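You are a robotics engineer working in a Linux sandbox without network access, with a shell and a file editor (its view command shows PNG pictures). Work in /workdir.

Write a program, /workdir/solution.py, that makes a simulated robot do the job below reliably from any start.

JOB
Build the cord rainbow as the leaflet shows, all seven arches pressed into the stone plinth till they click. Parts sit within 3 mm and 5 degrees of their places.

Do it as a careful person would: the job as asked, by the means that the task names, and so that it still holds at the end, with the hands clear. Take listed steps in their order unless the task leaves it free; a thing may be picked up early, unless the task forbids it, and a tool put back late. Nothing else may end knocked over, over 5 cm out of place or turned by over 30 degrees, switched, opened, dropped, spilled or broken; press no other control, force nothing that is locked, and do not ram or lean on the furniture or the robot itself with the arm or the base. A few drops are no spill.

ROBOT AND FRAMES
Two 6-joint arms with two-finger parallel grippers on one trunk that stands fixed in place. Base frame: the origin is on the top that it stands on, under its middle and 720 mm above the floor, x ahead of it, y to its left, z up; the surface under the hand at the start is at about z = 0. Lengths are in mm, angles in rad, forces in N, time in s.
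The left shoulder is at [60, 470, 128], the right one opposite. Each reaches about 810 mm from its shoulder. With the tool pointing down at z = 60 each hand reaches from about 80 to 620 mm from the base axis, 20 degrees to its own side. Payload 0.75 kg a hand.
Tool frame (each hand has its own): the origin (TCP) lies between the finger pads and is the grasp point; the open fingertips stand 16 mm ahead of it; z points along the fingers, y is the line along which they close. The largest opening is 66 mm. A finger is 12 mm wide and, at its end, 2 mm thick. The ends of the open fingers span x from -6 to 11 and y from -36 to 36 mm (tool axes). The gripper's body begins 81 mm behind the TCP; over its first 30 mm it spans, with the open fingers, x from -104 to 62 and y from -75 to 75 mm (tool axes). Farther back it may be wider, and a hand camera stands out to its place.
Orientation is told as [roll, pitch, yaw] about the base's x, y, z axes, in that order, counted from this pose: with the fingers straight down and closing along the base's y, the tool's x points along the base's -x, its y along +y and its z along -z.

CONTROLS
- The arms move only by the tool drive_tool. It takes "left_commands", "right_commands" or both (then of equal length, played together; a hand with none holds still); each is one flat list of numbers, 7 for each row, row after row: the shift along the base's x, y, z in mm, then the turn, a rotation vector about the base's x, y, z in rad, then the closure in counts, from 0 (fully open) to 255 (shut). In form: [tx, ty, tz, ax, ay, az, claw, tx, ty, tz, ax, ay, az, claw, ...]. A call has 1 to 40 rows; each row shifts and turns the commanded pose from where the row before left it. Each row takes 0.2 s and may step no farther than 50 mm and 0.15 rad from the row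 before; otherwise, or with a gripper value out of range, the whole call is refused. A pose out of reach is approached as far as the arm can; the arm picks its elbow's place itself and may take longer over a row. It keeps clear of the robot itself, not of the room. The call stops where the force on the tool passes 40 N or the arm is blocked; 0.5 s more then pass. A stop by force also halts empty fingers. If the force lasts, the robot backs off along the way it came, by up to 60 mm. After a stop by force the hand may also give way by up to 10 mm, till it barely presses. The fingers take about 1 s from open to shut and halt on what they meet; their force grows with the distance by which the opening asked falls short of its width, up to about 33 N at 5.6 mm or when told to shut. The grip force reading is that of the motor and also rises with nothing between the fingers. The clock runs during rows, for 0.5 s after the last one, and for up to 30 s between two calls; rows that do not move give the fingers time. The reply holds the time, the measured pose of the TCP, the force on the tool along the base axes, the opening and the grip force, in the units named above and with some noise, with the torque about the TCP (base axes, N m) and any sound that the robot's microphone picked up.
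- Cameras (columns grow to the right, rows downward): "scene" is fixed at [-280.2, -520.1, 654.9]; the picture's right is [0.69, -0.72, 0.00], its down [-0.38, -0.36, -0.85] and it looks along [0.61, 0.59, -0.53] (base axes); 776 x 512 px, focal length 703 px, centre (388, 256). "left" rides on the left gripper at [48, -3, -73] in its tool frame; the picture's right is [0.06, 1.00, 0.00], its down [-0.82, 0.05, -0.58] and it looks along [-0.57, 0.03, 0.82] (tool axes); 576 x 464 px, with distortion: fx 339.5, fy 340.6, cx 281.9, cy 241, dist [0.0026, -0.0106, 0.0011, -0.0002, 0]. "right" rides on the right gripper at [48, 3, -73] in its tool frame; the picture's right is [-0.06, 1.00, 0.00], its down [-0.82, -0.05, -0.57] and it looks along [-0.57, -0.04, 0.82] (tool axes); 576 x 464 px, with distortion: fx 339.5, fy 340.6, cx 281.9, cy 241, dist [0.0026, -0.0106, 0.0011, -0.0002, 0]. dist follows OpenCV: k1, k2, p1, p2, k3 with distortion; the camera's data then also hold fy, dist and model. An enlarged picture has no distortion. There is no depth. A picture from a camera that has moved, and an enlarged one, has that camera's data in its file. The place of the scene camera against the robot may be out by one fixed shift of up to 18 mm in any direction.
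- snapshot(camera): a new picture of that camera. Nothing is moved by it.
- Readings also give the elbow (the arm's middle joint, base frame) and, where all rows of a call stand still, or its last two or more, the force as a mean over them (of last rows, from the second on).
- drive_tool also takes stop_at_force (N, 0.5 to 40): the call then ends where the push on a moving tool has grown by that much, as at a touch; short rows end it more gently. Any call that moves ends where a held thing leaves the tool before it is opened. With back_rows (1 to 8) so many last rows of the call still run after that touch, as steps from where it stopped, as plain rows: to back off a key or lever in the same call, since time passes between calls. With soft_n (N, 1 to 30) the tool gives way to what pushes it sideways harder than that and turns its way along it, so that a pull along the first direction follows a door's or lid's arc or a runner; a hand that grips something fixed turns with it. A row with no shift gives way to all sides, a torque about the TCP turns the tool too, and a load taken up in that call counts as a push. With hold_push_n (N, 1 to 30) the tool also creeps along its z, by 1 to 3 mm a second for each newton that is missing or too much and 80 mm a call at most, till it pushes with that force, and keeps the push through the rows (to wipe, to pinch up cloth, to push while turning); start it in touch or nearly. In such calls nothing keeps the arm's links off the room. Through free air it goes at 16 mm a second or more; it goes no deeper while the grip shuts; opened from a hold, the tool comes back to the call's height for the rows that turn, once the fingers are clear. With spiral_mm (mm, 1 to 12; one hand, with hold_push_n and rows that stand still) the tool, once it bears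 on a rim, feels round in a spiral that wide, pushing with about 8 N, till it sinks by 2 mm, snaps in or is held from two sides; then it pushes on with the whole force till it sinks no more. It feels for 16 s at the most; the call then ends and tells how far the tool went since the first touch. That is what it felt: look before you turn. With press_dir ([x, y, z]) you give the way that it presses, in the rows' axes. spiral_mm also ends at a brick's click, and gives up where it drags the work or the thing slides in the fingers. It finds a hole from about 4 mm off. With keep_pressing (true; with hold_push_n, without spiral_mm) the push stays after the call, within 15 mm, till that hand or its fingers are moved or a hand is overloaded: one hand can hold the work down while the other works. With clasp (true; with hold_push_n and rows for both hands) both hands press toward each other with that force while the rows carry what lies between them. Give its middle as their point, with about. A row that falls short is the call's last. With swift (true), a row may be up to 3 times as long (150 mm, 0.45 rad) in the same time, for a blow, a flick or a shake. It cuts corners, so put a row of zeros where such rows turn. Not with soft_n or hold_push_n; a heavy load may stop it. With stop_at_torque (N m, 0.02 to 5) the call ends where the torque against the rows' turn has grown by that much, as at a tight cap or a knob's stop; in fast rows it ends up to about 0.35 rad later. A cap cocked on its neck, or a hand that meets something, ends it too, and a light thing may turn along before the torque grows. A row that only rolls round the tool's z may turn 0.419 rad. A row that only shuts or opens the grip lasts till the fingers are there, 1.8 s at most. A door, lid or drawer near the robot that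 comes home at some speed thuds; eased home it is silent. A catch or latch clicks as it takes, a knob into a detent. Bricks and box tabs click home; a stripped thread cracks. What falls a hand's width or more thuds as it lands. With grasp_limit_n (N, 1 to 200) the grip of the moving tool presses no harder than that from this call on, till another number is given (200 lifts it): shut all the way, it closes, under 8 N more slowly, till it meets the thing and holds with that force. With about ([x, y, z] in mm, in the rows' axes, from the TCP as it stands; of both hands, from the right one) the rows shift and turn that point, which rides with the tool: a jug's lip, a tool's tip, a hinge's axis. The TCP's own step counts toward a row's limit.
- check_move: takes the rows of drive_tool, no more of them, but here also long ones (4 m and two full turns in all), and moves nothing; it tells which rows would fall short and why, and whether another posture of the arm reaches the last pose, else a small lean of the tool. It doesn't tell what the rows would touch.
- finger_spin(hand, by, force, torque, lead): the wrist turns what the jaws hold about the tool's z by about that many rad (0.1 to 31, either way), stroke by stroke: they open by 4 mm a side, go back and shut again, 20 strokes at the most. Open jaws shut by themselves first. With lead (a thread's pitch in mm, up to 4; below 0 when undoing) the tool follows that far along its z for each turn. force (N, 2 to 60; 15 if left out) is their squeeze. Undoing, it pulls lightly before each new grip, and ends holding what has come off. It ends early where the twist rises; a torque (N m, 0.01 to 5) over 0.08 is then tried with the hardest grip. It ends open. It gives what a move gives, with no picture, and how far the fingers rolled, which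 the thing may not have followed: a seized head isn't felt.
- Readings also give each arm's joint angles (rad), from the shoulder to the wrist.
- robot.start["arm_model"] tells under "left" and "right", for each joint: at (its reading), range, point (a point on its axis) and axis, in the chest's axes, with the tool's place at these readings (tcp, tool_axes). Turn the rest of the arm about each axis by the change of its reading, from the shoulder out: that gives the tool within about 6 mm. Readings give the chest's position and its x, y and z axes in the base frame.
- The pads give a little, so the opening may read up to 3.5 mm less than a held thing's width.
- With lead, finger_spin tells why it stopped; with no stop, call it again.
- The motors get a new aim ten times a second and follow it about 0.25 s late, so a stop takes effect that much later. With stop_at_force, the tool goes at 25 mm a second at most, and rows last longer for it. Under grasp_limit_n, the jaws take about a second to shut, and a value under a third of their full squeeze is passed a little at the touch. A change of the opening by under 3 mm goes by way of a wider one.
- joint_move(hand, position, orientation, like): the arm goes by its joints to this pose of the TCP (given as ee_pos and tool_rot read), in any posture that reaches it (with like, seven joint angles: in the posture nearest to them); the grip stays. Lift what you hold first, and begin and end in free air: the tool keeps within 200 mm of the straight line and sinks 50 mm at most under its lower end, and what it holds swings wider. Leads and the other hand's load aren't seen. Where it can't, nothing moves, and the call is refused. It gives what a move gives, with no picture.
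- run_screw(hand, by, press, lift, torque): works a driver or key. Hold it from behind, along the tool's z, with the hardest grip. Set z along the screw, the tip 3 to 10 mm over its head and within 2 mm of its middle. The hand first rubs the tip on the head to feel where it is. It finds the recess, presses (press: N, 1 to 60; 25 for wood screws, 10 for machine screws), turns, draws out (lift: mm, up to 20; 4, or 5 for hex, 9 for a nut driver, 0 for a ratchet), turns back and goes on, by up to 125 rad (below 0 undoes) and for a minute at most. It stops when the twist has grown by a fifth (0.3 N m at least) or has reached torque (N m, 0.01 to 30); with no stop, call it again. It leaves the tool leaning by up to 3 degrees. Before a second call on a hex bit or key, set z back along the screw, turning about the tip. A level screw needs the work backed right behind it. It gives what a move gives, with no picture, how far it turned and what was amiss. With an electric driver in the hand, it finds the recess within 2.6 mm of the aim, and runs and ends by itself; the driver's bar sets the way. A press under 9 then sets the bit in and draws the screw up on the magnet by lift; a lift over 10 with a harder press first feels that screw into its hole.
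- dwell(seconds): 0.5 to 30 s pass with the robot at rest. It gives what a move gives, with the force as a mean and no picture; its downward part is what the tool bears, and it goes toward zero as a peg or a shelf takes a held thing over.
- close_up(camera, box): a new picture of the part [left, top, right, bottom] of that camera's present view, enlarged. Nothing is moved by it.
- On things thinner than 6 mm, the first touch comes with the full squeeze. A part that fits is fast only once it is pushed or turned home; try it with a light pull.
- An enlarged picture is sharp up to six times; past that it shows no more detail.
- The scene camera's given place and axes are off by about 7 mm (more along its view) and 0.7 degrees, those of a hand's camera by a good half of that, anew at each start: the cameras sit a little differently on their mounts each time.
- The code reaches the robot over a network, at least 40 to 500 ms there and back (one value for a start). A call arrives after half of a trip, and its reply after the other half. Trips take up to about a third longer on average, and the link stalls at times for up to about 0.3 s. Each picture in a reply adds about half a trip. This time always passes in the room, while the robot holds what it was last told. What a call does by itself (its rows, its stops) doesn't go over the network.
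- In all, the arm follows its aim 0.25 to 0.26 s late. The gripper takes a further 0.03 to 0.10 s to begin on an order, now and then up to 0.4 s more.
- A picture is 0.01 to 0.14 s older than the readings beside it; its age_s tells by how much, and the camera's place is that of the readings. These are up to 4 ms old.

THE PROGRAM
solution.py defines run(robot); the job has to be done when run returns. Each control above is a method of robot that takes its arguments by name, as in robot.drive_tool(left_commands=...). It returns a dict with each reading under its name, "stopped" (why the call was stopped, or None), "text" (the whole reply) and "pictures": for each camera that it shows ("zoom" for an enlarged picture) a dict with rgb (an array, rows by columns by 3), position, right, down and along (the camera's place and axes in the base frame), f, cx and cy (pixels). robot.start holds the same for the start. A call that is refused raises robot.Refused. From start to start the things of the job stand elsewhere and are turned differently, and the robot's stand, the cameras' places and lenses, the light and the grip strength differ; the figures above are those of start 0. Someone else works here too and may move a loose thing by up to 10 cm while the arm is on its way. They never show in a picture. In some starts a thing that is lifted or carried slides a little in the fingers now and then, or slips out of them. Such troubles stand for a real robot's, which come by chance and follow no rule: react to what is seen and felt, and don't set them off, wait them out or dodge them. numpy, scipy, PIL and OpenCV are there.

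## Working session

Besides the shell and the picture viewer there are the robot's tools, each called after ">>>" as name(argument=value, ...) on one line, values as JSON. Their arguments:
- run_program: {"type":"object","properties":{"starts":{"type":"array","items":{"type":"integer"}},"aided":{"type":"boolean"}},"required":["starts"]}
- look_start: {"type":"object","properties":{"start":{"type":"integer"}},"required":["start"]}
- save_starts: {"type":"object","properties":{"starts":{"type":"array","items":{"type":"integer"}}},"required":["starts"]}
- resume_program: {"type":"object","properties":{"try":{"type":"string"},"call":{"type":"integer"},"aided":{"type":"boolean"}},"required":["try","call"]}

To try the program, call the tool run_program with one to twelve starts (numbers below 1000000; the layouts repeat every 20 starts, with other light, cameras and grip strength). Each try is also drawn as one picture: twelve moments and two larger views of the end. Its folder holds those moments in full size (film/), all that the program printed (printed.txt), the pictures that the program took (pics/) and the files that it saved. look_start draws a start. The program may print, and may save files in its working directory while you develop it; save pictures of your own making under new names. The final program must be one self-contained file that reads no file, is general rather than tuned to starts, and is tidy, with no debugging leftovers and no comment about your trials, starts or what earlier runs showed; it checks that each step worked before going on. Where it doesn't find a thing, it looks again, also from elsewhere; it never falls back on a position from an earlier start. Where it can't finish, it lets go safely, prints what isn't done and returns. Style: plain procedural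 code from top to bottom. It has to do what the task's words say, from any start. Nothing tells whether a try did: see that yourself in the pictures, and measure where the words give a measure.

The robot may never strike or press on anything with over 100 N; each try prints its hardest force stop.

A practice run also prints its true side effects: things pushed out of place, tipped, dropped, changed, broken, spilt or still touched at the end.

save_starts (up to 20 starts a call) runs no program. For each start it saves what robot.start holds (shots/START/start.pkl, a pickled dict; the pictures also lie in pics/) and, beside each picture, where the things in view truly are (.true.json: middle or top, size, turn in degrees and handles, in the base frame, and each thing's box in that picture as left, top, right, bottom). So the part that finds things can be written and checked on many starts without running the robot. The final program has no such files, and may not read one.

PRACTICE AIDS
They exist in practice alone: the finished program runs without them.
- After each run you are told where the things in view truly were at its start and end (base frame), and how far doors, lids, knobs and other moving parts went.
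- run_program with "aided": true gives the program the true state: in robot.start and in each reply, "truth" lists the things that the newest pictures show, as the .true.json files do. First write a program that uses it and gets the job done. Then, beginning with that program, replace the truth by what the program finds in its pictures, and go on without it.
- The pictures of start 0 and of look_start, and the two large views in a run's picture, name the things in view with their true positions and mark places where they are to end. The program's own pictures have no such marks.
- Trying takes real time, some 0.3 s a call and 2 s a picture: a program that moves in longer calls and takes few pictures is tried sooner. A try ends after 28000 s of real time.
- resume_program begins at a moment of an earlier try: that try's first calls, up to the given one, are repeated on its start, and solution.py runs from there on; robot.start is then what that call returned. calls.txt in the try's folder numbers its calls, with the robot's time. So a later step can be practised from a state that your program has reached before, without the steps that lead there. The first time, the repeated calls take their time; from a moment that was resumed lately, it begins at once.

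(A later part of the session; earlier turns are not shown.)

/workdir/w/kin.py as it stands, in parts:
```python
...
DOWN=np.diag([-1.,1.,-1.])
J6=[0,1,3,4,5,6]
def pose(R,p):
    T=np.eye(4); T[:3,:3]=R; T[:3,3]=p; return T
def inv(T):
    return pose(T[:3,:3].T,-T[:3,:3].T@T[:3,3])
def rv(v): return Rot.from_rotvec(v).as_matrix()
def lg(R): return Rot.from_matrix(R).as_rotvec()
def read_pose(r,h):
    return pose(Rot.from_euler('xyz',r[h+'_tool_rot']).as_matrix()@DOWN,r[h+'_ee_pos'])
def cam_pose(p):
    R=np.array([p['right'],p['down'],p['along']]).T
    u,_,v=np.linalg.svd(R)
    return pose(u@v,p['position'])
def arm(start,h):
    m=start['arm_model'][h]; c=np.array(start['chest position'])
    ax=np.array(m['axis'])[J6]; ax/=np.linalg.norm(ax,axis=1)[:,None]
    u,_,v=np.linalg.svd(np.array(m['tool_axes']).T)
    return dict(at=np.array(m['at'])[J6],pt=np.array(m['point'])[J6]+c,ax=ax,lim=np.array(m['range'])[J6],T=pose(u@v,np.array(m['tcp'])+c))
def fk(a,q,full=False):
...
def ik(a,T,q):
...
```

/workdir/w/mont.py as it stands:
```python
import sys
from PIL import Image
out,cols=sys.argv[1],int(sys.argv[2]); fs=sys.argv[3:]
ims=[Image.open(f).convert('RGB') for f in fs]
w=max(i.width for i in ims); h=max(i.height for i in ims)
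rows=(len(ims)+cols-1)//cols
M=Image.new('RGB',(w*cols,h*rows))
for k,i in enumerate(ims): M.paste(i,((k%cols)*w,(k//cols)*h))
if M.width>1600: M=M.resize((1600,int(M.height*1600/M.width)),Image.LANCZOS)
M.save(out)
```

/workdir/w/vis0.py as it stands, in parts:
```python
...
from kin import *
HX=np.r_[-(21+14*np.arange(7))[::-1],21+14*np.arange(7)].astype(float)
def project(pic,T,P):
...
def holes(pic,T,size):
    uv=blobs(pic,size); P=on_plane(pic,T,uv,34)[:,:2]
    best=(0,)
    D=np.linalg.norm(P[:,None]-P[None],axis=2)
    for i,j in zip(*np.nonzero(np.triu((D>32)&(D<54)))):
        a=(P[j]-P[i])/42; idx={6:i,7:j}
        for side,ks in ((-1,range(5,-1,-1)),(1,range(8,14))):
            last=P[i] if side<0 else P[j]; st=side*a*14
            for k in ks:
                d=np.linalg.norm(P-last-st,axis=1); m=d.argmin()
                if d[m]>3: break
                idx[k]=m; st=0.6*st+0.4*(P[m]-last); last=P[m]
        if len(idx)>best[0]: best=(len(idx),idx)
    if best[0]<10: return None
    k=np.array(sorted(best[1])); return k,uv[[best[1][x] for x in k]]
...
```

```bash
cd /workdir/w; sed -i 's/21+14\*np.arange(7)/20+14*np.arange(7)/g; s/rad=3.5/rad=3.1/; s/\/42; idx/\/40; idx/' vis0.py; cat > an5.py <<'E'
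import pickle
from vis0 import *
np.set_printoptions(precision=2,suppress=True,linewidth=200)
S,log=pickle.load(open('an4.pkl','rb'))
A={h:arm(S,h) for h in ('left','right')}
TC={h:inv(read_pose(S,h))@cam_pose(S['pictures'][h]) for h in A}
print(TC)
def grav(a,q):
    T,J,P=fk(a,q,True); ax=J[3:].T
    pts=[((P[1]+P[2])/2,0.8,1),((P[2]+P[4])/2,0.8,2),(P[4]*.55+T[:3,3]*.45,0.85,5)]
    tau=np.zeros(6)
    for c,m,last in pts:
        for j in range(last+1): tau[j]+=np.cross(c-P[j],[0,0,-9.81*m])@ax[j]/1000
    return tau
for l in log:
    h=l['h']; q=np.array(l['r'][h+'_joint angles'])[J6]
    l['q']=ik(A[h],cam_pose(l['pic'])@inv(TC[h]),q)[0]; l['g']=grav(A[h],l['q'])
V=[l for l in log if l['tag']=='view']
def pred(x,l):
    o=3+18*(l['h']=='right'); q=l['q']+x[o:o+6]/1000+x[o+6:o+12]*l['g']/1000
    return pose(rv([0,0,x[2]/1000]),[x[0],x[1],0])@fk(A[l['h']],q)@TC[l['h']]@pose(rv(x[o+15:o+18]/1000),x[o+12:o+15])
def err(x,l):
    C=pred(x,l); c=np.array([223,-3,34.]); E=l['C']@inv(C)
    return np.r_[E[:3,:3]@c+E[:3,3]-c,np.degrees(lg(E[:3,:3]))]
for sg in (0.01,20):
    pri=np.r_[1,1,10,([40]*6+[sg]*6+[3]*3+[7]*3)*2]
    r=least_squares(lambda x:np.r_[np.concatenate([err(x,l)/[.3,.3,.3,.15,.15,.15] for l in V]),x/pri],np.zeros(39))
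    x=r.x; print(x[:3]); print(x[3:21]); print(x[21:])
    E=np.array([err(x,l) for l in V]); print('rms',E[:16].std(0),E[16:].std(0))
print(E[:16])
for l in log:
    if l['tag']!='view':
        print(l['tag'],(l['q']-V[15]['q'])*1000,err(x,l))
E
time python3 an5.py
```

```text
{'left': array([[  0.06,  -0.82,  -0.58,  47.61],
       [  1.  ,   0.05,   0.03,  -3.46],
       [  0.  ,  -0.58,   0.82, -72.29],
       [  0.  ,   0.  ,   0.  ,   1.  ]]), 'right': array([[ -0.06,  -0.82,  -0.57,  48.1 ],
       [  1.  ,  -0.05,  -0.03,   4.2 ],
       [  0.  ,  -0.58,   0.82, -73.48],
       [  0.  ,   0.  ,   0.  ,   1.  ]])}
[-3.53  0.2   2.74]
[ 11.19  -7.02   8.11 -13.77 -42.68 -41.22  -0.     0.    -0.     0.    -0.     0.     3.93  -2.12   4.13  -2.1    1.87   1.62]
[  3.31  -0.58   6.21 -16.5  -26.45 -29.23  -0.     0.    -0.     0.    -0.     0.     1.33   0.36   0.03   9.59   3.32   0.81]
rms [0.17 0.12 0.12 0.08 0.06 0.06] [0.15 0.17 0.19 0.12 0.08 0.04]
[-2.81  0.14  3.21]
[ 11.86  -9.59  12.06 -12.88 -42.78 -41.17  -0.     0.13  -0.52   2.28  -1.62   0.03   3.77  -1.99   4.42  -1.86   2.44   2.07]
[  3.96  -3.96  18.5  -16.14 -27.02 -28.3   -0.     0.09  -2.48   3.09   1.43  -0.02   1.28   0.52   0.44   9.41   3.21   0.78]
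rms [0.15 0.11 0.12 0.1  0.04 0.05] [0.1  0.18 0.14 0.12 0.08 0.04]
[[-0.09  0.01  0.07  0.12  0.07 -0.03]
 [-0.11 -0.02 -0.03  0.03  0.1  -0.03]
 [-0.05 -0.01 -0.03 -0.05  0.04 -0.03]
 [ 0.26 -0.    0.24 -0.02 -0.01  0.01]
 [-0.12 -0.    0.09  0.03  0.01  0.03]
 [-0.    0.01  0.19  0.03  0.02 -0.01]
 [-0.29  0.14  0.09 -0.12  0.07 -0.03]
 [-0.1  -0.18 -0.04 -0.14  0.1  -0.05]
 [-0.09  0.1  -0.14 -0.18 -0.    0.05]
 [-0.01  0.04 -0.07  0.08  0.02 -0.01]
 [ 0.26  0.11  0.09  0.06  0.05 -0.03]
 [ 0.1  -0.29  0.01  0.09 -0.01  0.02]
 [-0.18  0.1  -0.23 -0.09 -0.01  0.03]
 [ 0.11  0.11 -0.07  0.05 -0.04  0.16]
 [ 0.07 -0.11 -0.1  -0.03 -0.04  0.1 ]
 [ 0.13  0.07  0.01  0.18  0.02  0.02]]
j0 [ 8.38 -0.44 -0.6  -2.34  5.84  3.98] [ 0.13 -0.    0.    0.12  0.06 -0.03]
j0 [20.51 -1.31 -0.54 -2.29  5.49 -0.97] [ 0.05  0.17 -0.04  0.14  0.08 -0.03]
j0 [38.6  -3.49  0.9  -3.39  3.53 -0.02] [-0.11 -0.44 -0.1   0.09  0.02 -0.02]
j0 [ 34.94  -3.26   1.18   6.24   2.28 -12.02] [-0.2  -0.11  0.21  0.06 -0.02  0.01]
j0 [23.73 -3.42  0.49  1.17  2.04 -3.58] [ 0.01  0.01 -0.07  0.08 -0.02  0.02]
j0 [11.88 -3.58  0.34 -2.25  2.81  0.33] [-0.22  0.1   0.13  0.12  0.04 -0.01]
j0 [-5.39 -5.01  0.32 -2.28  5.51 -4.8 ] [ 0.02  0.   -0.14  0.17  0.03  0.  ]
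j0 [-25.34  -4.62  -1.19  -0.47   3.86  -5.23] [ 0.07  0.17 -0.25  0.16  0.02  0.01]
j0 [-29.78  -5.49   0.47  -2.03   3.34  -3.61] [ 0.05 -0.02  0.06  0.08  0.03  0.  ]
j0 [-13.8   -6.44   0.19  -1.49   3.72  -4.59] [-0.06  0.07 -0.1   0.17  0.02  0.03]
j1 [-4.37 -6.49 -1.12 -1.75  5.2  -2.98] [-0.1  -0.25 -0.15  0.12  0.    0.03]
j1 [-0.9  -0.1   0.71 -6.04  3.43  0.87] [-0.11  0.06  0.12  0.15  0.07 -0.02]
j1 [ 0.39 16.6   0.58 -5.25  2.92  2.45] [-0.12  0.08 -0.14  0.12  0.05  0.01]
j1 [-1.55 23.1   0.77 -3.62  8.02  0.43] [-0.33 -0.28 -0.08  0.12  0.05 -0.02]
j1 [-1.3  23.08  0.37 -3.29  3.21  0.36] [-0.11  0.03 -0.14  0.17  0.05  0.01]
j1 [-1.77 13.5  -0.41 -1.14  3.42 -0.47] [ 0.03  0.23 -0.02  0.15  0.04 -0.  ]
j1 [ 2.03 -0.57  0.93 -5.84  5.3   2.  ] [ 0.29 -0.08  0.03  0.11  0.06 -0.02]
j1 [ -0.7  -19.14   0.01  -4.08   4.68  -0.58] [-0.05  0.01  0.01  0.13  0.05  0.  ]
j1 [ -2.75 -25.4    0.08  -1.43   4.06  -1.99] [-0.1   0.12 -0.04  0.11  0.08 -0.04]
j1 [ -2.21 -26.01   0.35  -3.2    2.92  -1.66] [-0.15 -0.12 -0.19  0.12  0.03  0.03]
j2 [ -3.7  -19.7    1.76  -1.91   2.3   -3.02] [-0.54 -0.16  0.01  0.14  0.13 -0.03]
j2 [ -2.13 -18.99  22.06  -2.77   1.48  -0.96] [-0.08  0.   -0.1   0.14  0.05 -0.02]
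j2 [ -2.73 -18.5   35.29  -2.35   1.22  -1.32] [-0.22  0.02 -0.09  0.13  0.05  0.  ]
j2 [ -3.28 -17.73  43.39  -2.05   5.91  -1.81] [-0.34  0.05 -0.03  0.1   0.05 -0.  ]
j2 [ -2.54 -17.45  28.44  -1.8    8.28  -1.56] [-0.12 -0.01 -0.1   0.12  0.05  0.  ]
j2 [ -2.49 -17.74  18.8   -1.67   3.49  -1.4 ] [-0.1  -0.19 -0.02  0.16  0.03  0.02]
j2 [ -0.01 -16.14  -3.72  -2.79   8.55   0.28] [-0.08  0.27 -0.23  0.19  0.07 -0.  ]
j2 [  0.72 -15.93 -17.42  -3.19   5.37   1.31] [ 0.11  0.03 -0.08  0.14  0.1  -0.03]
j2 [ -1.54 -15.66 -28.29  -5.18   3.38  -1.56] [-0.02  0.14 -0.05  0.13  0.06 -0.  ]
j2 [ -1.53 -15.68 -14.97  -5.02   4.71  -2.22] [ 0.   -0.12 -0.3   0.13  0.05  0.01]
j3 [ -1.78 -14.97  -5.03   1.13   4.18  -1.69] [-0.15 -0.1   0.06  0.1   0.06  0.  ]
j3 [  0.27 -14.47  -4.13  19.2    5.08   0.47] [ 0.11  0.19  0.01  0.06  0.12 -0.06]
j3 [ -0.6  -12.99  -4.16  27.03   5.17   0.24] [-0.16  0.37  0.12  0.11  0.06  0.  ]
j3 [ -1.93 -13.82  -3.24  40.74   5.83   0.51] [-0.21 -0.02 -0.02  0.13  0.05  0.01]
j3 [ -2.55 -13.74  -2.91  24.44   5.01  -0.78] [-0.09  0.17 -0.09  0.12  0.1  -0.02]
j3 [ -4.   -13.91  -1.57   6.6    3.93  -2.66] [-0.15  0.09 -0.07  0.15  0.06  0.01]
j3 [ -3.73 -13.9    0.57  -7.43   2.45  -2.35] [-0.26  0.01  0.22  0.16  0.09 -0.02]
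j3 [ -2.7  -13.51   0.2  -20.58   2.39  -1.4 ] [ 0.1   0.36 -0.14  0.19  0.05  0.02]
j3 [ -3.79 -13.46   0.67 -30.82   2.01  -3.34] [0.03 0.19 0.12 0.11 0.03 0.01]
j3 [  0.61 -13.73  -0.73 -12.78   4.81  -4.42] [-0.32  0.08 -0.2   0.19  0.11 -0.02]
j4 [ -2.33 -13.24  -0.98  -0.19  10.84  -7.08] [-0.25 -0.06 -0.12  0.15  0.08  0.01]
j4 [ -2.75 -13.48  -0.29  -0.    23.02  -4.42] [-0.23 -0.03 -0.03  0.13  0.03  0.02]
j4 [ -5.07 -12.86  -1.29   1.72  38.57  -8.74] [-0.32  0.19 -0.1   0.15  0.09 -0.05]
j4 [ -4.51 -13.05  -0.3    1.9   47.37  -9.89] [ 0.01  0.09  0.36  0.11  0.07 -0.02]
j4 [ -4.69 -13.14  -0.71   2.13  25.2   -8.45] [-0.16  0.03  0.15  0.16  0.08 -0.02]
j4 [ -2.81 -13.29  -1.09   0.68  17.78  -5.75] [ 0.11  0.11 -0.2   0.13  0.02  0.  ]
j4 [ -3.08 -13.12  -1.18   0.32   2.17  -5.37] [-0.   -0.1   0.12  0.17  0.09 -0.03]
j4 [ -2.53 -12.38  -2.13   0.4  -14.66  -4.95] [ 0.11  0.26 -0.1   0.12  0.03 -0.02]
j4 [ -1.73 -13.19  -1.38  -0.59 -20.72  -4.4 ] [ 0.23  0.05 -0.14  0.18  0.01  0.05]
j4 [ -3.28 -12.54  -1.33   1.24 -11.44  -7.63] [-0.12  0.16  0.02  0.17  0.1  -0.01]
j5 [ -3.74 -12.78  -0.09   2.14  -0.19  -4.27] [-0.13  0.01  0.1   0.16  0.05  0.02]
j5 [ -4.23 -12.45  -1.31   1.93   4.01  11.44] [-0.33  0.03 -0.23  0.1   0.11 -0.06]
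j5 [ -1.74 -12.8   -1.7   -1.58   4.46  34.22] [ 0.17 -0.04 -0.34  0.09 -0.01  0.06]
j5 [ -3.08 -11.51  -2.34  -1.12   4.12  38.83] [-0.23  0.14 -0.1   0.11  0.03  0.02]
j5 [ -1.89 -11.26  -2.72  -3.69   4.42  26.76] [-0.27  0.26 -0.12  0.13  0.08 -0.01]
j5 [ -0.41 -12.17  -0.71  -4.72   4.56  13.94] [-0.09 -0.11 -0.15  0.15  0.05  0.03]
j5 [ -1.45 -12.1   -0.95  -4.28   4.56  -7.08] [ 0.01 -0.03 -0.14  0.16  0.07 -0.03]
j5 [ -1.71 -12.    -0.3   -3.55   4.49 -21.71] [-0.01  0.06  0.17  0.18  0.11 -0.03]
j5 [ -1.84 -12.08  -0.21  -0.79   3.85 -33.7 ] [-0.02  0.    0.15  0.16  0.08  0.01]
j5 [ -4.79 -11.8   -1.75  -0.68   7.23 -12.85] [-0.28  0.06 -0.28  0.11  0.04  0.01]
real	0m27.339s
user	0m23.891s
sys	0m0.173s
```

```bash
cd /workdir/w; cat > truth.py <<'E'
import json,pickle,numpy as np
NAMES=['purple','blue','teal','green','yellow','orange','red']
def layout(i):
    T={}
    for c in ['scene','left','right']:
        for t in json.load(open(f'/workdir/shots/{i}/pics/000_{c}.true.json'))['things']:
            T[t['name'].replace(' cord arch','')]=t
    return T
def start(i): return pickle.load(open(f'/workdir/shots/{i}/start.pkl','rb'))
E
cat > reach.py <<'E'
from truth import *
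from kin import *
for i in range(20):
    L=layout(i); pl=L['stone plinth']; s=''
    for k,n in enumerate(NAMES):
        a=L[n]; best={}
        for h,sy in (('L',470),('R',-470)):
            sh=np.array([60,sy,128.]); b=99
            for th in range(-50,51,5):
                for ro in range(-50,51,5):
                    d=Rot.from_euler('xy',[ro,th],degrees=True).apply([0,0,1.]); ang=np.degrees(np.arccos(d[2]))
                    if ang>=b: continue
                    def ok(c,yaw,z,lift):
                        w=np.array([c[0],c[1],z])+rv([0,0,np.radians(yaw)])@d*211
                        return max(np.linalg.norm(w-sh),np.linalg.norm(w+[0,0,lift]-sh))<590
                    if ok(a['centre'],a['yaw'],73+14*k,30) and (ok(pl['centre'],pl['yaw'],85+14*k,30) or ok(pl['centre'],pl['yaw']+180,85+14*k,30)): b=ang; best[h]=(th,ro)
        s+=f" {n[:3]} "+'/'.join(f"{h}{v[0]},{v[1]}" for h,v in best.items() if np.hypot(*v)<=min(np.hypot(*u) for u in best.values())+10).ljust(16)
    print(i,s)
E
python3 reach.py
```

```text
0  pur L0,0             blu R0,0             tea L0,0             gre R0,0             yel L0,0             ora R0,0             red L0,0            
1  pur L0,0             blu R0,0             tea L0,0             gre R0,0             yel L0,0             ora R-5,0            red L0,0            
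2  pur L0,0             blu R0,0             tea L0,0             gre R0,0             yel L0,0             ora R-5,0            red L0,0            
3  pur L0,0             blu R0,0             tea L0,0             gre R0,0             yel L0,0             ora R0,0             red L0,0            
4  pur L0,0             blu R-5,10           tea L0,0             gre R-10,10          yel L0,0             ora L-10,-15/R-15,10 red L0,0            
5  pur L0,0             blu R0,0             tea L0,0             gre R0,0             yel L0,0             ora R0,0             red L0,0            
6  pur L0,0             blu R0,-10           tea L0,0             gre R0,-10           yel L0,0             ora R0,-15           red L0,0            
7  pur L0,0             blu R0,-5            tea L0,0             gre R-5,-5           yel L0,0             ora R0,-10           red L0,0            
8  pur L0,0             blu L0,-30/R-25,15   tea L0,0             gre L0,-20           yel L0,0             ora L0,-10           red L0,0            
9  pur L0,0             blu L-10,-25/R-15,10 tea L0,0             gre L-5,-20/R-20,5   yel L0,0             ora L-10,-10/R-20,10 red L0,0            
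10  pur L0,0             blu L-10,-10         tea L0,0             gre L-5,-5           yel L0,0             ora L0,0             red L0,0            
11  pur L0,0             blu L-5,-15          tea L0,0             gre L0,-10           yel L0,0             ora L0,0             red L0,0            Traceback (most recent call last):
  File "/workdir/w/reach.py", line 6, in <module>
    a=L[n]; best={}
      ~^^^
KeyError: 'red'
```

```bash
cd /workdir/w; cat >> truth.py <<'E'
_layout=layout
def layout(i):
    L=_layout(i)
    if 'red' not in L: L['red']=dict(L['purple'],centre=[(L['purple']['centre'][j]+L['yellow']['centre'][j])/2 for j in range(3)])
    return L
E
sed -i 's/for i in range(20)/for i in range(12,20)/' reach.py; python3 reach.py; cat > exp3.py <<'E'
import pickle
def run(robot):
    S=robot.start
    A={h:arm(S,h) for h in ('left','right')}
    cmd={h:read_pose(S,h) for h in A}
    TC={h:inv(read_pose(S,h))@cam_pose(S['pictures'][h]) for h in A}
    OFF={'left':np.array([11.19,-7.02,8.11,-13.77,-42.68,-41.22])/1000,'right':np.array([3.31,-0.58,6.21,-16.5,-26.45,-29.23])/1000}
    claw={'left':0,'right':0}; last=[S]; log=[]
    G=inv(pose(rv([0,0,.00274]),[-3.53,.2,0]))
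    def qm(h,r): return ik(A[h],read_pose(r,h),np.array(r[h+'_joint angles'])[J6])[0]
    def true(h,r): return fk(A[h],qm(h,r)+OFF[h])
    def go(h,T,extra=1,step=40,**kw):
        d=T[:3,3]-cmd[h][:3,3]; w=lg(T[:3,:3]@cmd[h][:3,:3].T)
        n=max(1,int(np.ceil(max(np.linalg.norm(d)/step,np.linalg.norm(w)/0.12))))
        r=robot.drive_tool(**{h+'_commands':[*map(float,d/n),*map(float,w/n),claw[h]]*n+([0]*6+[claw[h]])*extra},**kw)
        cmd[h]=T.copy(); last[0]=r
        if r['stopped']: print('STOP',r['text'][:600])
        return r
    W=np.array([7,33,18,9,10,12])/1000
    hi={h:np.array([5,8,6,4,6,6])/1000 for h in A}; lo={h:hi[h]-W for h in A}
    def servo(h,T,n=6,tol=0.5,step=40,tag=''):
        qt=ik(A[h],T,qm(h,last[0]))[0]-OFF[h]
        for i in range(n):
            q=qm(h,last[0]); qc=ik(A[h],cmd[h],q)[0]; e=qt-q
            mv=np.abs(e)>np.array([.8,.8,1,2,2,2.5])/1000
            qn=np.where(mv,qt+np.where(e>0,hi[h],lo[h]),qc)
            r=go(h,fk(A[h],qn),step=step); q2=qm(h,r); gap=qn-q2
            up=mv&(e>0); dn=mv&(e<0)
            g=0.6
            hi[h]=np.where(up,hi[h]+g*(gap-hi[h]),hi[h]); lo[h]=np.where(dn,lo[h]+g*(gap-lo[h]),lo[h])
            E=true(h,r); ep=E[:3,3]-T[:3,3]; er=np.degrees(lg(E[:3,:3]@T[:3,:3].T))
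            print(' servo',tag,i,np.round(e*1000,1),'->',np.round((qt-q2)*1000,1),np.round(ep,1),np.round(er,2))
            if np.linalg.norm(ep)<tol and np.linalg.norm(er)<0.3: break
        return r
    def arch(r,name='teal'):
        r=robot.snapshot(camera='scene') if r is None else r
        return [(t['name'][:6],t['centre'],t['yaw'],t['tilt'],t['foot_top_z']) for t in r['truth'] if name in t['name'] or 'plinth' in t['name']]
    def zoom(cam,P,rad):
        p=robot.snapshot(camera=cam)['pictures'][cam]; C=cam_pose(p)
        if cam!='scene': C=true(cam,last[0])@TC[cam]
        c=(P-C[:3,3])@C[:3,:3]; u=p['f']*c[0]/c[2]+p['cx']; v=p['f']*c[1]/c[2]+p['cy']; s=p['f']*rad/c[2]
        H,Wd=p['rgb'].shape[:2]
        r=robot.close_up(camera=cam,box=[max(0,int(u-s)),max(0,int(v-s*.7)),min(Wd,int(u+s)),min(H,int(v+s*.7))])
        log.append((cam,r['pictures']['zoom'],{k:v for k,v in last[0].items() if k not in('truth','text')}))
        return r
    def view(c,az,el,D):
        v=np.array([np.cos(az)*np.cos(el),np.sin(az)*np.cos(el),np.sin(el)])
        z=-v; y=np.array([np.sin(az),-np.cos(az),0])
        return pose(np.array([y,np.cross(z,y),z]).T@rv([-0.25,0,0]),c+D*v)@inv(TC['right'])
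    Tp=G@pose(rv([0,0,np.radians(12)]),[223,-3,34])
    Ta=G@pose(rv([0,0,np.radians(20)]),[257,143,22])
    top=30+48; grip=pose(DOWN,[0,0,top+10])
    up=lambda T,z: pose(np.eye(3),[0,0,z])@T
    claw['left']=150
    servo('left',up(Tp@grip,90),n=2)
    servo('right',view(Tp[:3,3]+[0,0,210],np.radians(-78),0.1,330),n=1)
    zoom('right',up(Tp@grip,140)[:3,3],150)
    servo('left',up(Tp@pose(rv([0,0,1.57]),[0,0,0])@grip,90),n=2)
    zoom('right',up(Tp@grip,140)[:3,3],150)
    servo('left',up(Ta@grip,100),n=2)
    servo('left',up(Ta@grip,15),n=3)
    servo('left',Ta@grip,tag='grasp')
    robot.snapshot(camera='left'); print(arch(zoom('scene',(Ta@grip)[:3,3],80)))
    claw['left']=255; r=go('left',cmd['left'],5); print('closed',r['left_width'],r['left_gripper_force'],true('left',r)[:3,3]-(Ta@grip)[:3,3])
    robot.snapshot(camera='left'); print(arch(zoom('scene',(Ta@grip)[:3,3],80)))
    r=servo('left',up(Ta@grip,25),n=1,step=5); print(arch(None),r['left_width'])
    r=servo('left',up(Ta@grip,110),n=1); 
    r=servo('left',up(Tp@grip,90),n=1)
    servo('right',view(Tp[:3,3]+[0,0,30],np.radians(-78),0.7,330),n=1)
    r=servo('left',up(Tp@grip,19),n=8,tag='hover');robot.snapshot(camera='left')
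    print(arch(zoom('right',Tp[:3,3],70))); zoom('scene',Tp[:3,3],70)
    pickle.dump((S,log),open('exp3.pkl','wb'))
    for z in (14,10,5,0):
        r=servo('left',up(Tp@grip,z),n=1,step=3,tag=f'z{z}'); print(r['left_ft_force'],[l for l in r['text'].split('\n') if not l.startswith(('left','right','chest'))])
        print(arch(zoom('right',Tp[:3,3],70)))
    for k in range(8):
        r=go('left',up(cmd['left'],-3),step=2); print('press',k,true('left',r)[:3,3]-(Tp@grip)[:3,3],r['left_ft_force'],[l for l in r['text'].split('\n') if not l.startswith(('left','right','chest'))],arch(None))
        if r['stopped']: break
    print(arch(zoom('right',Tp[:3,3],70)))
    pickle.dump((S,log),open('exp3.pkl','wb'))
E
cat kin.py exp3.py > ../solution.py
```

```text
12  pur L0,0             blu L0,-10           tea L0,0             gre L-5,0            yel L0,0             ora L0,0             red L0,0            
13  pur L0,0             blu L-10,-15/R-5,10  tea L0,0             gre L0,-10/R-10,10   yel L0,0             ora L-5,0            red L0,0            
14  pur L0,0             blu R0,0             tea L0,0             gre R0,0             yel L-5,0            ora R0,0             red L-5,5           
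15  pur L-10,5           blu R-15,0           tea L-10,10          gre R-15,-10         yel L-15,10          ora R-20,-5          red L-5,20          
16  pur L0,0             blu L0,-15           tea L0,0             gre L0,-5            yel L0,0             ora L0,0             red L0,0            
17  pur L-5,0            blu R0,0             tea L-5,-5           gre R0,0             yel L-10,-5          ora R0,0             red L-10,-10        
18  pur L0,0             blu R0,0             tea L0,0             gre R0,0             yel L-5,0            ora R0,0             red L-5,5           
19  pur L0,0             blu R0,-10           tea L0,0             gre R-5,-10          yel L0,0             ora R0,-15           red L0,0            
```

>>> run_program(starts=[0], aided=true)

```text
start 0: the program ran to its end; ended at 82 s after 75 calls; force stops 0; side effects: rainbow teal is still touched; picture: runs/006_start0/film.png
truly, at the start (base frame, mm): stone plinth middle [223.0, -3.0, 17.0], turned -168.0 degrees; purple cord arch middle [242.0, 185.0, 43.0], turned 20.0 degrees; blue cord arch middle [327.0, -243.0, 50.0], turned 39.0 degrees; teal cord arch middle [257.0, 143.0, 57.0], turned 20.0 degrees; green cord arch middle [300.0, -209.0, 64.0], turned 39.0 degrees; yellow cord arch middle [212.0, 267.0, 71.0], turned 20.0 degrees; orange cord arch middle [272.0, -175.0, 78.0], turned 39.0 degrees; red cord arch middle [227.0, 226.0, 85.0], turned 20.0 degrees; small fringe tier middle [360.0, -450.0, 18.0], turned -159.0 degrees; arch rack middle [300.0, -209.0, 11.0], turned -51.0 degrees; tree leaflet middle [579.0, -490.0, 133.0], turned -90.0 degrees; large fringe tier middle [390.0, -580.0, 22.0], turned 127.0 degrees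; arch rack middle [235.0, 205.0, 11.0], turned -70.0 degrees; rainbow leaflet middle [573.0, 145.0, 133.0], turned -93.0 degrees
truly, at the end (base frame, mm): stone plinth middle [223.0, -3.0, 17.0], turned -168.0 degrees; purple cord arch middle [242.0, 185.0, 43.0], turned 20.0 degrees; blue cord arch middle [327.0, -243.0, 50.0], turned 39.0 degrees; teal cord arch middle [223.0, -3.0, 69.0], turned 12.0 degrees; green cord arch middle [300.0, -209.0, 64.0], turned 39.0 degrees; yellow cord arch middle [212.0, 267.0, 71.0], turned 20.0 degrees; orange cord arch middle [272.0, -175.0, 78.0], turned 39.0 degrees; red cord arch middle [227.0, 226.0, 85.0], turned 20.0 degrees; arch rack middle [300.0, -209.0, 11.0], turned -51.0 degrees; arch rack middle [235.0, 205.0, 11.0], turned -70.0 degrees; small fringe tier middle [360.0, -450.0, 18.0], turned -159.0 degrees; rainbow leaflet middle [573.0, 145.0, 133.0], turned -93.0 degrees
4.0])]
 servo z10 0 [ -0.4   8.5   9.3  -1.8 -14.7   1.7] -> [  0.6   8.4 -12.7  -5.4  13.    1.3] [-0.8  0.   0.5] [-0.58  0.12 -0.01]
[1.1, -4.1, 5.8] ['time: 61.4']
[('stone ', [223.0, -3.0, 17.0], -168.0, 0, [0.0, 34.0]), ('teal c', [224.0, -3.0, 77.0], 12.0, 1, [27.0, 127.0])]
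 servo z5 0 [ 0.6 10.3  1.  -5.4 -2.5  1.3] -> [ 0.9 -1.4  1.7 -3.5 -2.4 -0.3] [-0.2 -0.  -0.2] [0.05 0.23 0.09]
[-1.6, 3.3, 1.8] ['time: 63.6']
[('stone ', [223.0, -3.0, 17.0], -168.0, 0, [0.0, 34.0]), ('teal c', [224.0, -3.0, 71.0], 12.0, 1, [21.0, 122.0])]
 servo z0 0 [  0.9   0.7  14.9  -3.5 -17.7  -0.3] -> [ -3.1  -0.8   8.4   0.5 -11.2  -5.5] [-1.5 -0.2  2.1] [0.21 0.04 0.14]
[4.3, -12.6, 17.0] ['time: 66.0', 'heard: snap']
[('stone ', [223.0, -3.0, 17.0], -168.0, 0, [0.0, 34.0]), ('teal c', [223.0, -3.0, 69.0], 12.0, 0, [19.0, 119.0])]
press 0 [-1.56897113 -0.20465793  2.02081646] [3.7, -11.0, 19.8] ['time: 68.3'] [('stone ', [223.0, -3.0, 17.0], -168.0, 0, [0.0, 34.0]), ('teal c', [223.0, -3.0, 69.0], 12.0, 0, [19.0, 119.0])]
press 1 [-1.57684547 -0.20323995  2.06081706] [2.3, -8.8, 21.1] ['time: 70.1'] [('stone ', [223.0, -3.0, 17.0], -168.0, 0, [0.0, 34.0]), ('teal c', [223.0, -3.0, 69.0], 12.0, 0, [19.0, 119.0])]
press 2 [-1.57897291 -0.19719104  1.98859233] [2.0, -7.0, 22.9] ['time: 71.9'] [('stone ', [223.0, -3.0, 17.0], -168.0, 0, [0.0, 34.0]), ('teal c', [223.0, -3.0, 69.0], 12.0, 0, [19.0, 119.0])]
press 3 [-1.58794949 -0.09199351  1.94875899] [2.4, -6.4, 25.3] ['time: 73.7'] [('stone ', [223.0, -3.0, 17.0], -168.0, 0, [0.0, 34.0]), ('teal c', [223.0, -3.0, 69.0], 12.0, 0, [19.0, 119.0])]
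press 4 [-1.58756767 -0.18770256  1.96017043] [1.1, -5.7, 27.5] ['time: 75.5'] [('stone ', [223.0, -3.0, 17.0], -168.0, 0, [0.0, 34.0]), ('teal c', [223.0, -3.0, 69.0], 12.0, 0, [19.0, 119.0])]
press 5 [-1.49230174 -0.18452149  1.89741695] [2.8, -5.6, 29.8] ['time: 77.3'] [('stone ', [223.0, -3.0, 17.0], -168.0, 0, [0.0, 34.0]), ('teal c', [223.0, -3.0, 69.0], 12.0, 0, [19.0, 119.0])]
press 6 [-1.19969559 -0.28640753  1.03325364] [1.7, -3.5, 31.4] ['time: 79.1'] [('stone ', [223.0, -3.0, 17.0], -168.0, 0, [0.0, 34.0]), ('teal c', [223.0, -3.0, 69.0], 12.0, 0, [19.0, 119.0])]
press 7 [-1.30674193 -0.28548499  0.05068278] [0.2, -2.0, 32.1] ['time: 80.9'] [('stone ', [223.0, -3.0, 17.0], -168.0, 0, [0.0, 34.0]), ('teal c', [223.0, -3.0, 69.0], 12.0, 0, [19.0, 119.0])]
[('stone ', [223.0, -3.0, 17.0], -168.0, 0, [0.0, 34.0]), ('teal c', [223.0, -3.0, 69.0], 12.0, 0, [19.0, 119.0])]
```

```bash
cd /workdir; d=$(ls -d runs/* | tail -1); ls $d/pics | grep png | tr '\n' ' '; cat $d/printed.txt | cut -c1-330
```

```text
000_left.png 000_right.png 000_scene.png 005_right.png 006_zoom.png 010_right.png 011_zoom.png 026_left.png 027_scene.png 028_zoom.png 030_left.png 031_scene.png 032_zoom.png 034_scene.png 048_left.png 049_right.png 050_zoom.png 051_scene.png 052_zoom.png 054_right.png 055_zoom.png 058_right.png 059_zoom.png 061_right.png 062_zoom.png 064_right.png 065_zoom.png 068_scene.png 070_scene.png 072_scene.png 074_scene.png 076_scene.png 078_scene.png 080_scene.png 082_scene.png 083_right.png 084_zoom.png  servo  0 [1219.1  621.2 -683.2   16.6   91.9 1476.7] -> [-10.   -8.    8.8  13.6 -15.4  -3.8] [-2.6  0.3 -1.4] [ 1.04 -0.45 -0.19]
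 servo  1 [-10.   -8.    8.8  13.6 -15.4  -3.8] -> [-7.8 -7.9  3.5  6.2 -6.9 -3.1] [-2.6 -0.7 -2.9] [ 0.72 -0.12 -0.2 ]
 servo  0 [ -104.3  -114.    442.2  1132.9  -218.1 -2077.2] -> [10.2 25.6  1.  -4.1 -4.1 -8.3] [-2.4 -2.8  7.8] [ 0.47 -0.91 -0.63]
 servo  0 [  -7.4   -7.9    6.     5.4   -9.2 1567.2] -> [  2.6  -8.2  45.6 -12.5 -45.5   0.2] [-1.8  1.7  9.3] [ 0.2   0.81 -0.03]
 servo  1 [  2.6  -8.2  45.6 -12.5 -45.5   0.2] -> [  2.6  -7.8  24.4   3.6 -22.   -4.1] [1.8 1.  3.2] [ 0.36 -0.09  0.43]
 servo  0 [ -209.4  -475.1   732.1     4.3  -261.5 -1646.5] -> [ -5.9   3.8 -38.3   7.9  36.7  -4.6] [ -1.3   0.7 -10. ] [ 0.12 -0.45 -0.11]
 servo  1 [ -5.9   3.8 -38.3   7.9  36.7  -4.6] -> [-6.   0.3  0.6  3.9  0.7 -4.8] [-1.2 -1.   0.3] [ 0.04 -0.24 -0.08]
 servo  0 [  -6.    49.5  224.7    3.9 -272.6   -5. ] -> [ -1.8   7.  -24.5   5.3  20.4  -5.2] [-1.3  2.8 -4.3] [ 0.01 -0.33  0.1 ]
 servo  1 [ -1.8   7.  -24.5   5.3  20.4  -5.2] -> [ 2.9 -2.7 -1.1 -1.3 -2.5  1.4] [ 0.3  1.1 -1.4] [0.27 0.25 0.11]
 servo  2 [ 2.9 -2.7 -1.1 -1.3 -2.5  1.4] -> [-6.2  8.5  3.2 -1.6  2.2  1. ] [-1.6 -2.6  4.2] [-0.73 -0.34 -0.39]
 servo grasp 0 [ -6.2  24.7  34.2  -1.6 -45.    1. ] -> [ 0.8  6.5 -7.6 -3.2 -2.5  0.6] [-1.6  2.1  0.4] [0.08 0.25 0.08]
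 servo grasp 1 [ 0.8  6.5 -7.6 -3.2 -2.5  0.6] -> [-1.5 -1.4 -3.  16.4  0.8  2.4] [ 1.7  1.9 -1.4] [ 0.63 -0.64 -0.56]
 servo grasp 2 [-1.5 -1.4 -3.  16.4  0.8  2.4] -> [-1.   3.8  2.3  4.   5.6  3.2] [ 1.3 -1.4  2.1] [-0.46 -0.53 -0.32]
 servo grasp 3 [-1.   3.8  2.3  4.   5.6  3.2] -> [  0.1  -2.    0.3   0.5  -2.9 -17.4] [-0.2  0.5 -0.7] [0.24 0.11 0.99]
 servo grasp 4 [  0.1  -2.    0.3   0.5  -2.9 -17.4] -> [ 1.5 -1.5 -1.5 -1.2 -0.2 -2.3] [ 0.   0.6 -1. ] [0.12 0.15 0.25]
 servo grasp 5 [ 1.5 -1.5 -1.5 -1.2 -0.2 -2.3] -> [ 1.6  0.6  2.5 -6.2 -1.   2.4] [-0.2 -0.8  0.9] [-0.28  0.22  0.08]
[('stone ', [223.0, -3.0, 17.0], -168.0, 0, [0.0, 34.0]), ('teal c', [257.0, 143.0, 57.0], 20.0, 0, [7.0, 107.0])]
closed 11.1 33.1 [-0.71458384 -3.08571658  2.70244436]
[('stone ', [223.0, -3.0, 17.0], -168.0, 0, [0.0, 34.0]), ('teal c', [257.0, 142.0, 58.0], 20.0, 1, [8.0, 108.0])]
 servo  0 [ -3.1 -23.3 -46.8  -5.6  80.4   0.4] -> [-1.  -1.5 -2.5  6.5  2.   1.8] [ 0.6  0.7 -1.3] [ 0.29 -0.24 -0.27]
[('stone ', [223.0, -3.0, 17.0], -168.0, 0, [0.0, 34.0]), ('teal c', [259.0, 146.0, 79.0], 20.0, 2, [28.0, 129.0])] 11.1
 servo  0 [  -1.   -42.  -236.9    6.5  276.8    2.1] -> [-0.1  0.9  1.9 -0.9 -1.   2.8] [-0.1 -0.2  0.9] [-0.11 -0.01 -0.16]
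 servo  0 [ 211.8  469.6 -674.7   -0.8  206.7   75.1] -> [ -3.9 -13.1   7.1  -3.1  -1.2   3. ] [-1.8 -2.6 -4.5] [ 0.33  0.3  -0.43]
 servo  0 [ 521.2  135.7 -221.5 -662.7 -234.   593.7] -> [  8.6  -5.8   1.6 -11.9  -3.7  10.3] [ 1.4  0.  -0.6] [0.29 0.5  0.06]
 servo hover 0 [  -4.4  -40.   291.2   -3.2 -258.4    2.3] -> [  1.9 -13.9  17.4  -1.2  -6.4   1.8] [ 1.6 -2.2 -1.8] [0.14 0.12 0.01]
 servo hover 1 [  1.9 -13.9  17.4  -1.2  -6.4   1.8] -> [ -0.8 -10.6  11.8   5.6  -4.5  -3.3] [ 1.2 -1.4 -1.8] [ 0.28 -0.24  0.12]
 servo hover 2 [ -0.8 -10.6  11.8   5.6  -4.5  -3.3] -> [-1.2 -3.1 -0.1  2.6  3.6  3.6] [ 0.1 -0.7 -1.6] [ 0.03 -0.15 -0.28]
 servo hover 3 [-1.2 -3.1 -0.1  2.6  3.6  3.6] -> [ 0.5 -1.8 -2.9 -2.5 -5.3  2.6] [-0.8  1.5 -1.8] [ 0.5   0.33 -0.11]
 servo hover 4 [ 0.5 -1.8 -2.9 -2.5 -5.3  2.6] -> [0.8 1.  1.6 3.  3.  0.5] [ 1.3 -0.5  1. ] [-0.24 -0.27  0.01]
 servo hover 5 [0.8 1.  1.6 3.  3.  0.5] -> [-0.7  1.  -8.4 -0.3  2.7 -2.7] [-0.8  1.1 -2. ] [0.25 0.1  0.12]
 servo hover 6 [-0.7  1.  -8.4 -0.3  2.7 -2.7] -> [-1.3 -5.8  3.5 -0.8 -6.6 -0.4] [-0.9  0.2 -1.9] [ 0.47  0.21 -0.05]
 servo hover 7 [-1.3 -5.8  3.5 -0.8 -6.6 -0.4] -> [-0.5 -1.9  3.1 -1.2 -3.2  4.4] [-0.4 -0.2 -0. ] [ 0.08  0.1  -0.28]
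[('stone ', [223.0, -3.0, 17.0], -168.0, 0, [0.0, 34.0]), ('teal c', [224.0, -2.0, 86.0], 12.0, 1, [36.0, 136.0])]
 servo z14 0 [ -0.5  -0.6  17.7  -1.2 -19.1   4.4] -> [-0.4  7.2 -2.  -1.8 -2.2  1.7] [-0.8  0.7  3. ] [-0.2   0.04 -0.11]
[6.9, -22.8, 4.3] ['time: 57.7']
[('stone ', [223.0, -3.0, 17.0], -168.0, 0, [0.0, 34.0]), ('teal c', [224.0, -2.0, 84.0], 12.0, 1, [34.0, 134.0])]
 servo z10 0 [ -0.4   8.5   9.3  -1.8 -14.7   1.7] -> [  0.6   8.4 -12.7  -5.4  13.    1.3] [-0.8  0.   0.5] [-0.58  0.12 -0.01]
[1.1, -4.1, 5.8] ['time: 61.4']
[('stone ', [223.0, -3.0, 17.0], -168.0, 0, [0.0, 34.0]), ('teal c', [224.0, -3.0, 77.0], 12.0, 1, [27.0, 127.0])]
 servo z5 0 [ 0.6 10.3  1.  -5.4 -2.5  1.3] -> [ 0.9 -1.4  1.7 -3.5 -2.4 -0.3] [-0.2 -0.  -0.2] [0.05 0.23 0.09]
[-1.6, 3.3, 1.8] ['time: 63.6']
[('stone ', [223.0, -3.0, 17.0], -168.0, 0, [0.0, 34.0]), ('teal c', [224.0, -3.0, 71.0], 12.0, 1, [21.0, 122.0])]
 servo z0 0 [  0.9   0.7  14.9  -3.5 -17.7  -0.3] -> [ -3.1  -0.8   8.4   0.5 -11.2  -5.5] [-1.5 -0.2  2.1] [0.21 0.04 0.14]
[4.3, -12.6, 17.0] ['time: 66.0', 'heard: snap']
[('stone ', [223.0, -3.0, 17.0], -168.0, 0, [0.0, 34.0]), ('teal c', [223.0, -3.0, 69.0], 12.0, 0, [19.0, 119.0])]
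press 0 [-1.56897113 -0.20465793  2.02081646] [3.7, -11.0, 19.8] ['time: 68.3'] [('stone ', [223.0, -3.0, 17.0], -168.0, 0, [0.0, 34.0]), ('teal c', [223.0, -3.0, 69.0], 12.0, 0, [19.0, 119.0])]
press 1 [-1.57684547 -0.20323995  2.06081706] [2.3, -8.8, 21.1] ['time: 70.1'] [('stone ', [223.0, -3.0, 17.0], -168.0, 0, [0.0, 34.0]), ('teal c', [223.0, -3.0, 69.0], 12.0, 0, [19.0, 119.0])]
press 2 [-1.57897291 -0.19719104  1.98859233] [2.0, -7.0, 22.9] ['time: 71.9'] [('stone ', [223.0, -3.0, 17.0], -168.0, 0, [0.0, 34.0]), ('teal c', [223.0, -3.0, 69.0], 12.0, 0, [19.0, 119.0])]
press 3 [-1.58794949 -0.09199351  1.94875899] [2.4, -6.4, 25.3] ['time: 73.7'] [('stone ', [223.0, -3.0, 17.0], -168.0, 0, [0.0, 34.0]), ('teal c', [223.0, -3.0, 69.0], 12.0, 0, [19.0, 119.0])]
press 4 [-1.58756767 -0.18770256  1.96017043] [1.1, -5.7, 27.5] ['time: 75.5'] [('stone ', [223.0, -3.0, 17.0], -168.0, 0, [0.0, 34.0]), ('teal c', [223.0, -3.0, 69.0], 12.0, 0, [19.0, 119.0])]
press 5 [-1.49230174 -0.18452149  1.89741695] [2.8, -5.6, 29.8] ['time: 77.3'] [('stone ', [223.0, -3.0, 17.0], -168.0, 0, [0.0, 34.0]), ('teal c', [223.0, -3.0, 69.0], 12.0, 0, [19.0, 119.0])]
press 6 [-1.19969559 -0.28640753  1.03325364] [1.7, -3.5, 31.4] ['time: 79.1'] [('stone ', [223.0, -3.0, 17.0], -168.0, 0, [0.0, 34.0]), ('teal c', [223.0, -3.0, 69.0], 12.0, 0, [19.0, 119.0])]
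press 7 [-1.30674193 -0.28548499  0.05068278] [0.2, -2.0, 32.1] ['time: 80.9'] [('stone ', [223.0, -3.0, 17.0], -168.0, 0, [0.0, 34.0]), ('teal c', [223.0, -3.0, 69.0], 12.0, 0, [19.0, 119.0])]
[('stone ', [223.0, -3.0, 17.0], -168.0, 0, [0.0, 34.0]), ('teal c', [223.0, -3.0, 69.0], 12.0, 0, [19.0, 119.0])]
```

```bash
cd /workdir; d=runs/006_start0/pics; python3 w/mont.py w/a.png 2 $d/006_zoom.png $d/011_zoom.png $d/032_zoom.png $d/052_zoom.png;  python3 w/mont.py w/b.png 3 $d/026_left.png $d/048_left.png $d/049_right.png $d/050_zoom.png $d/059_zoom.png $d/084_zoom.png
```

```text
(no output)
```

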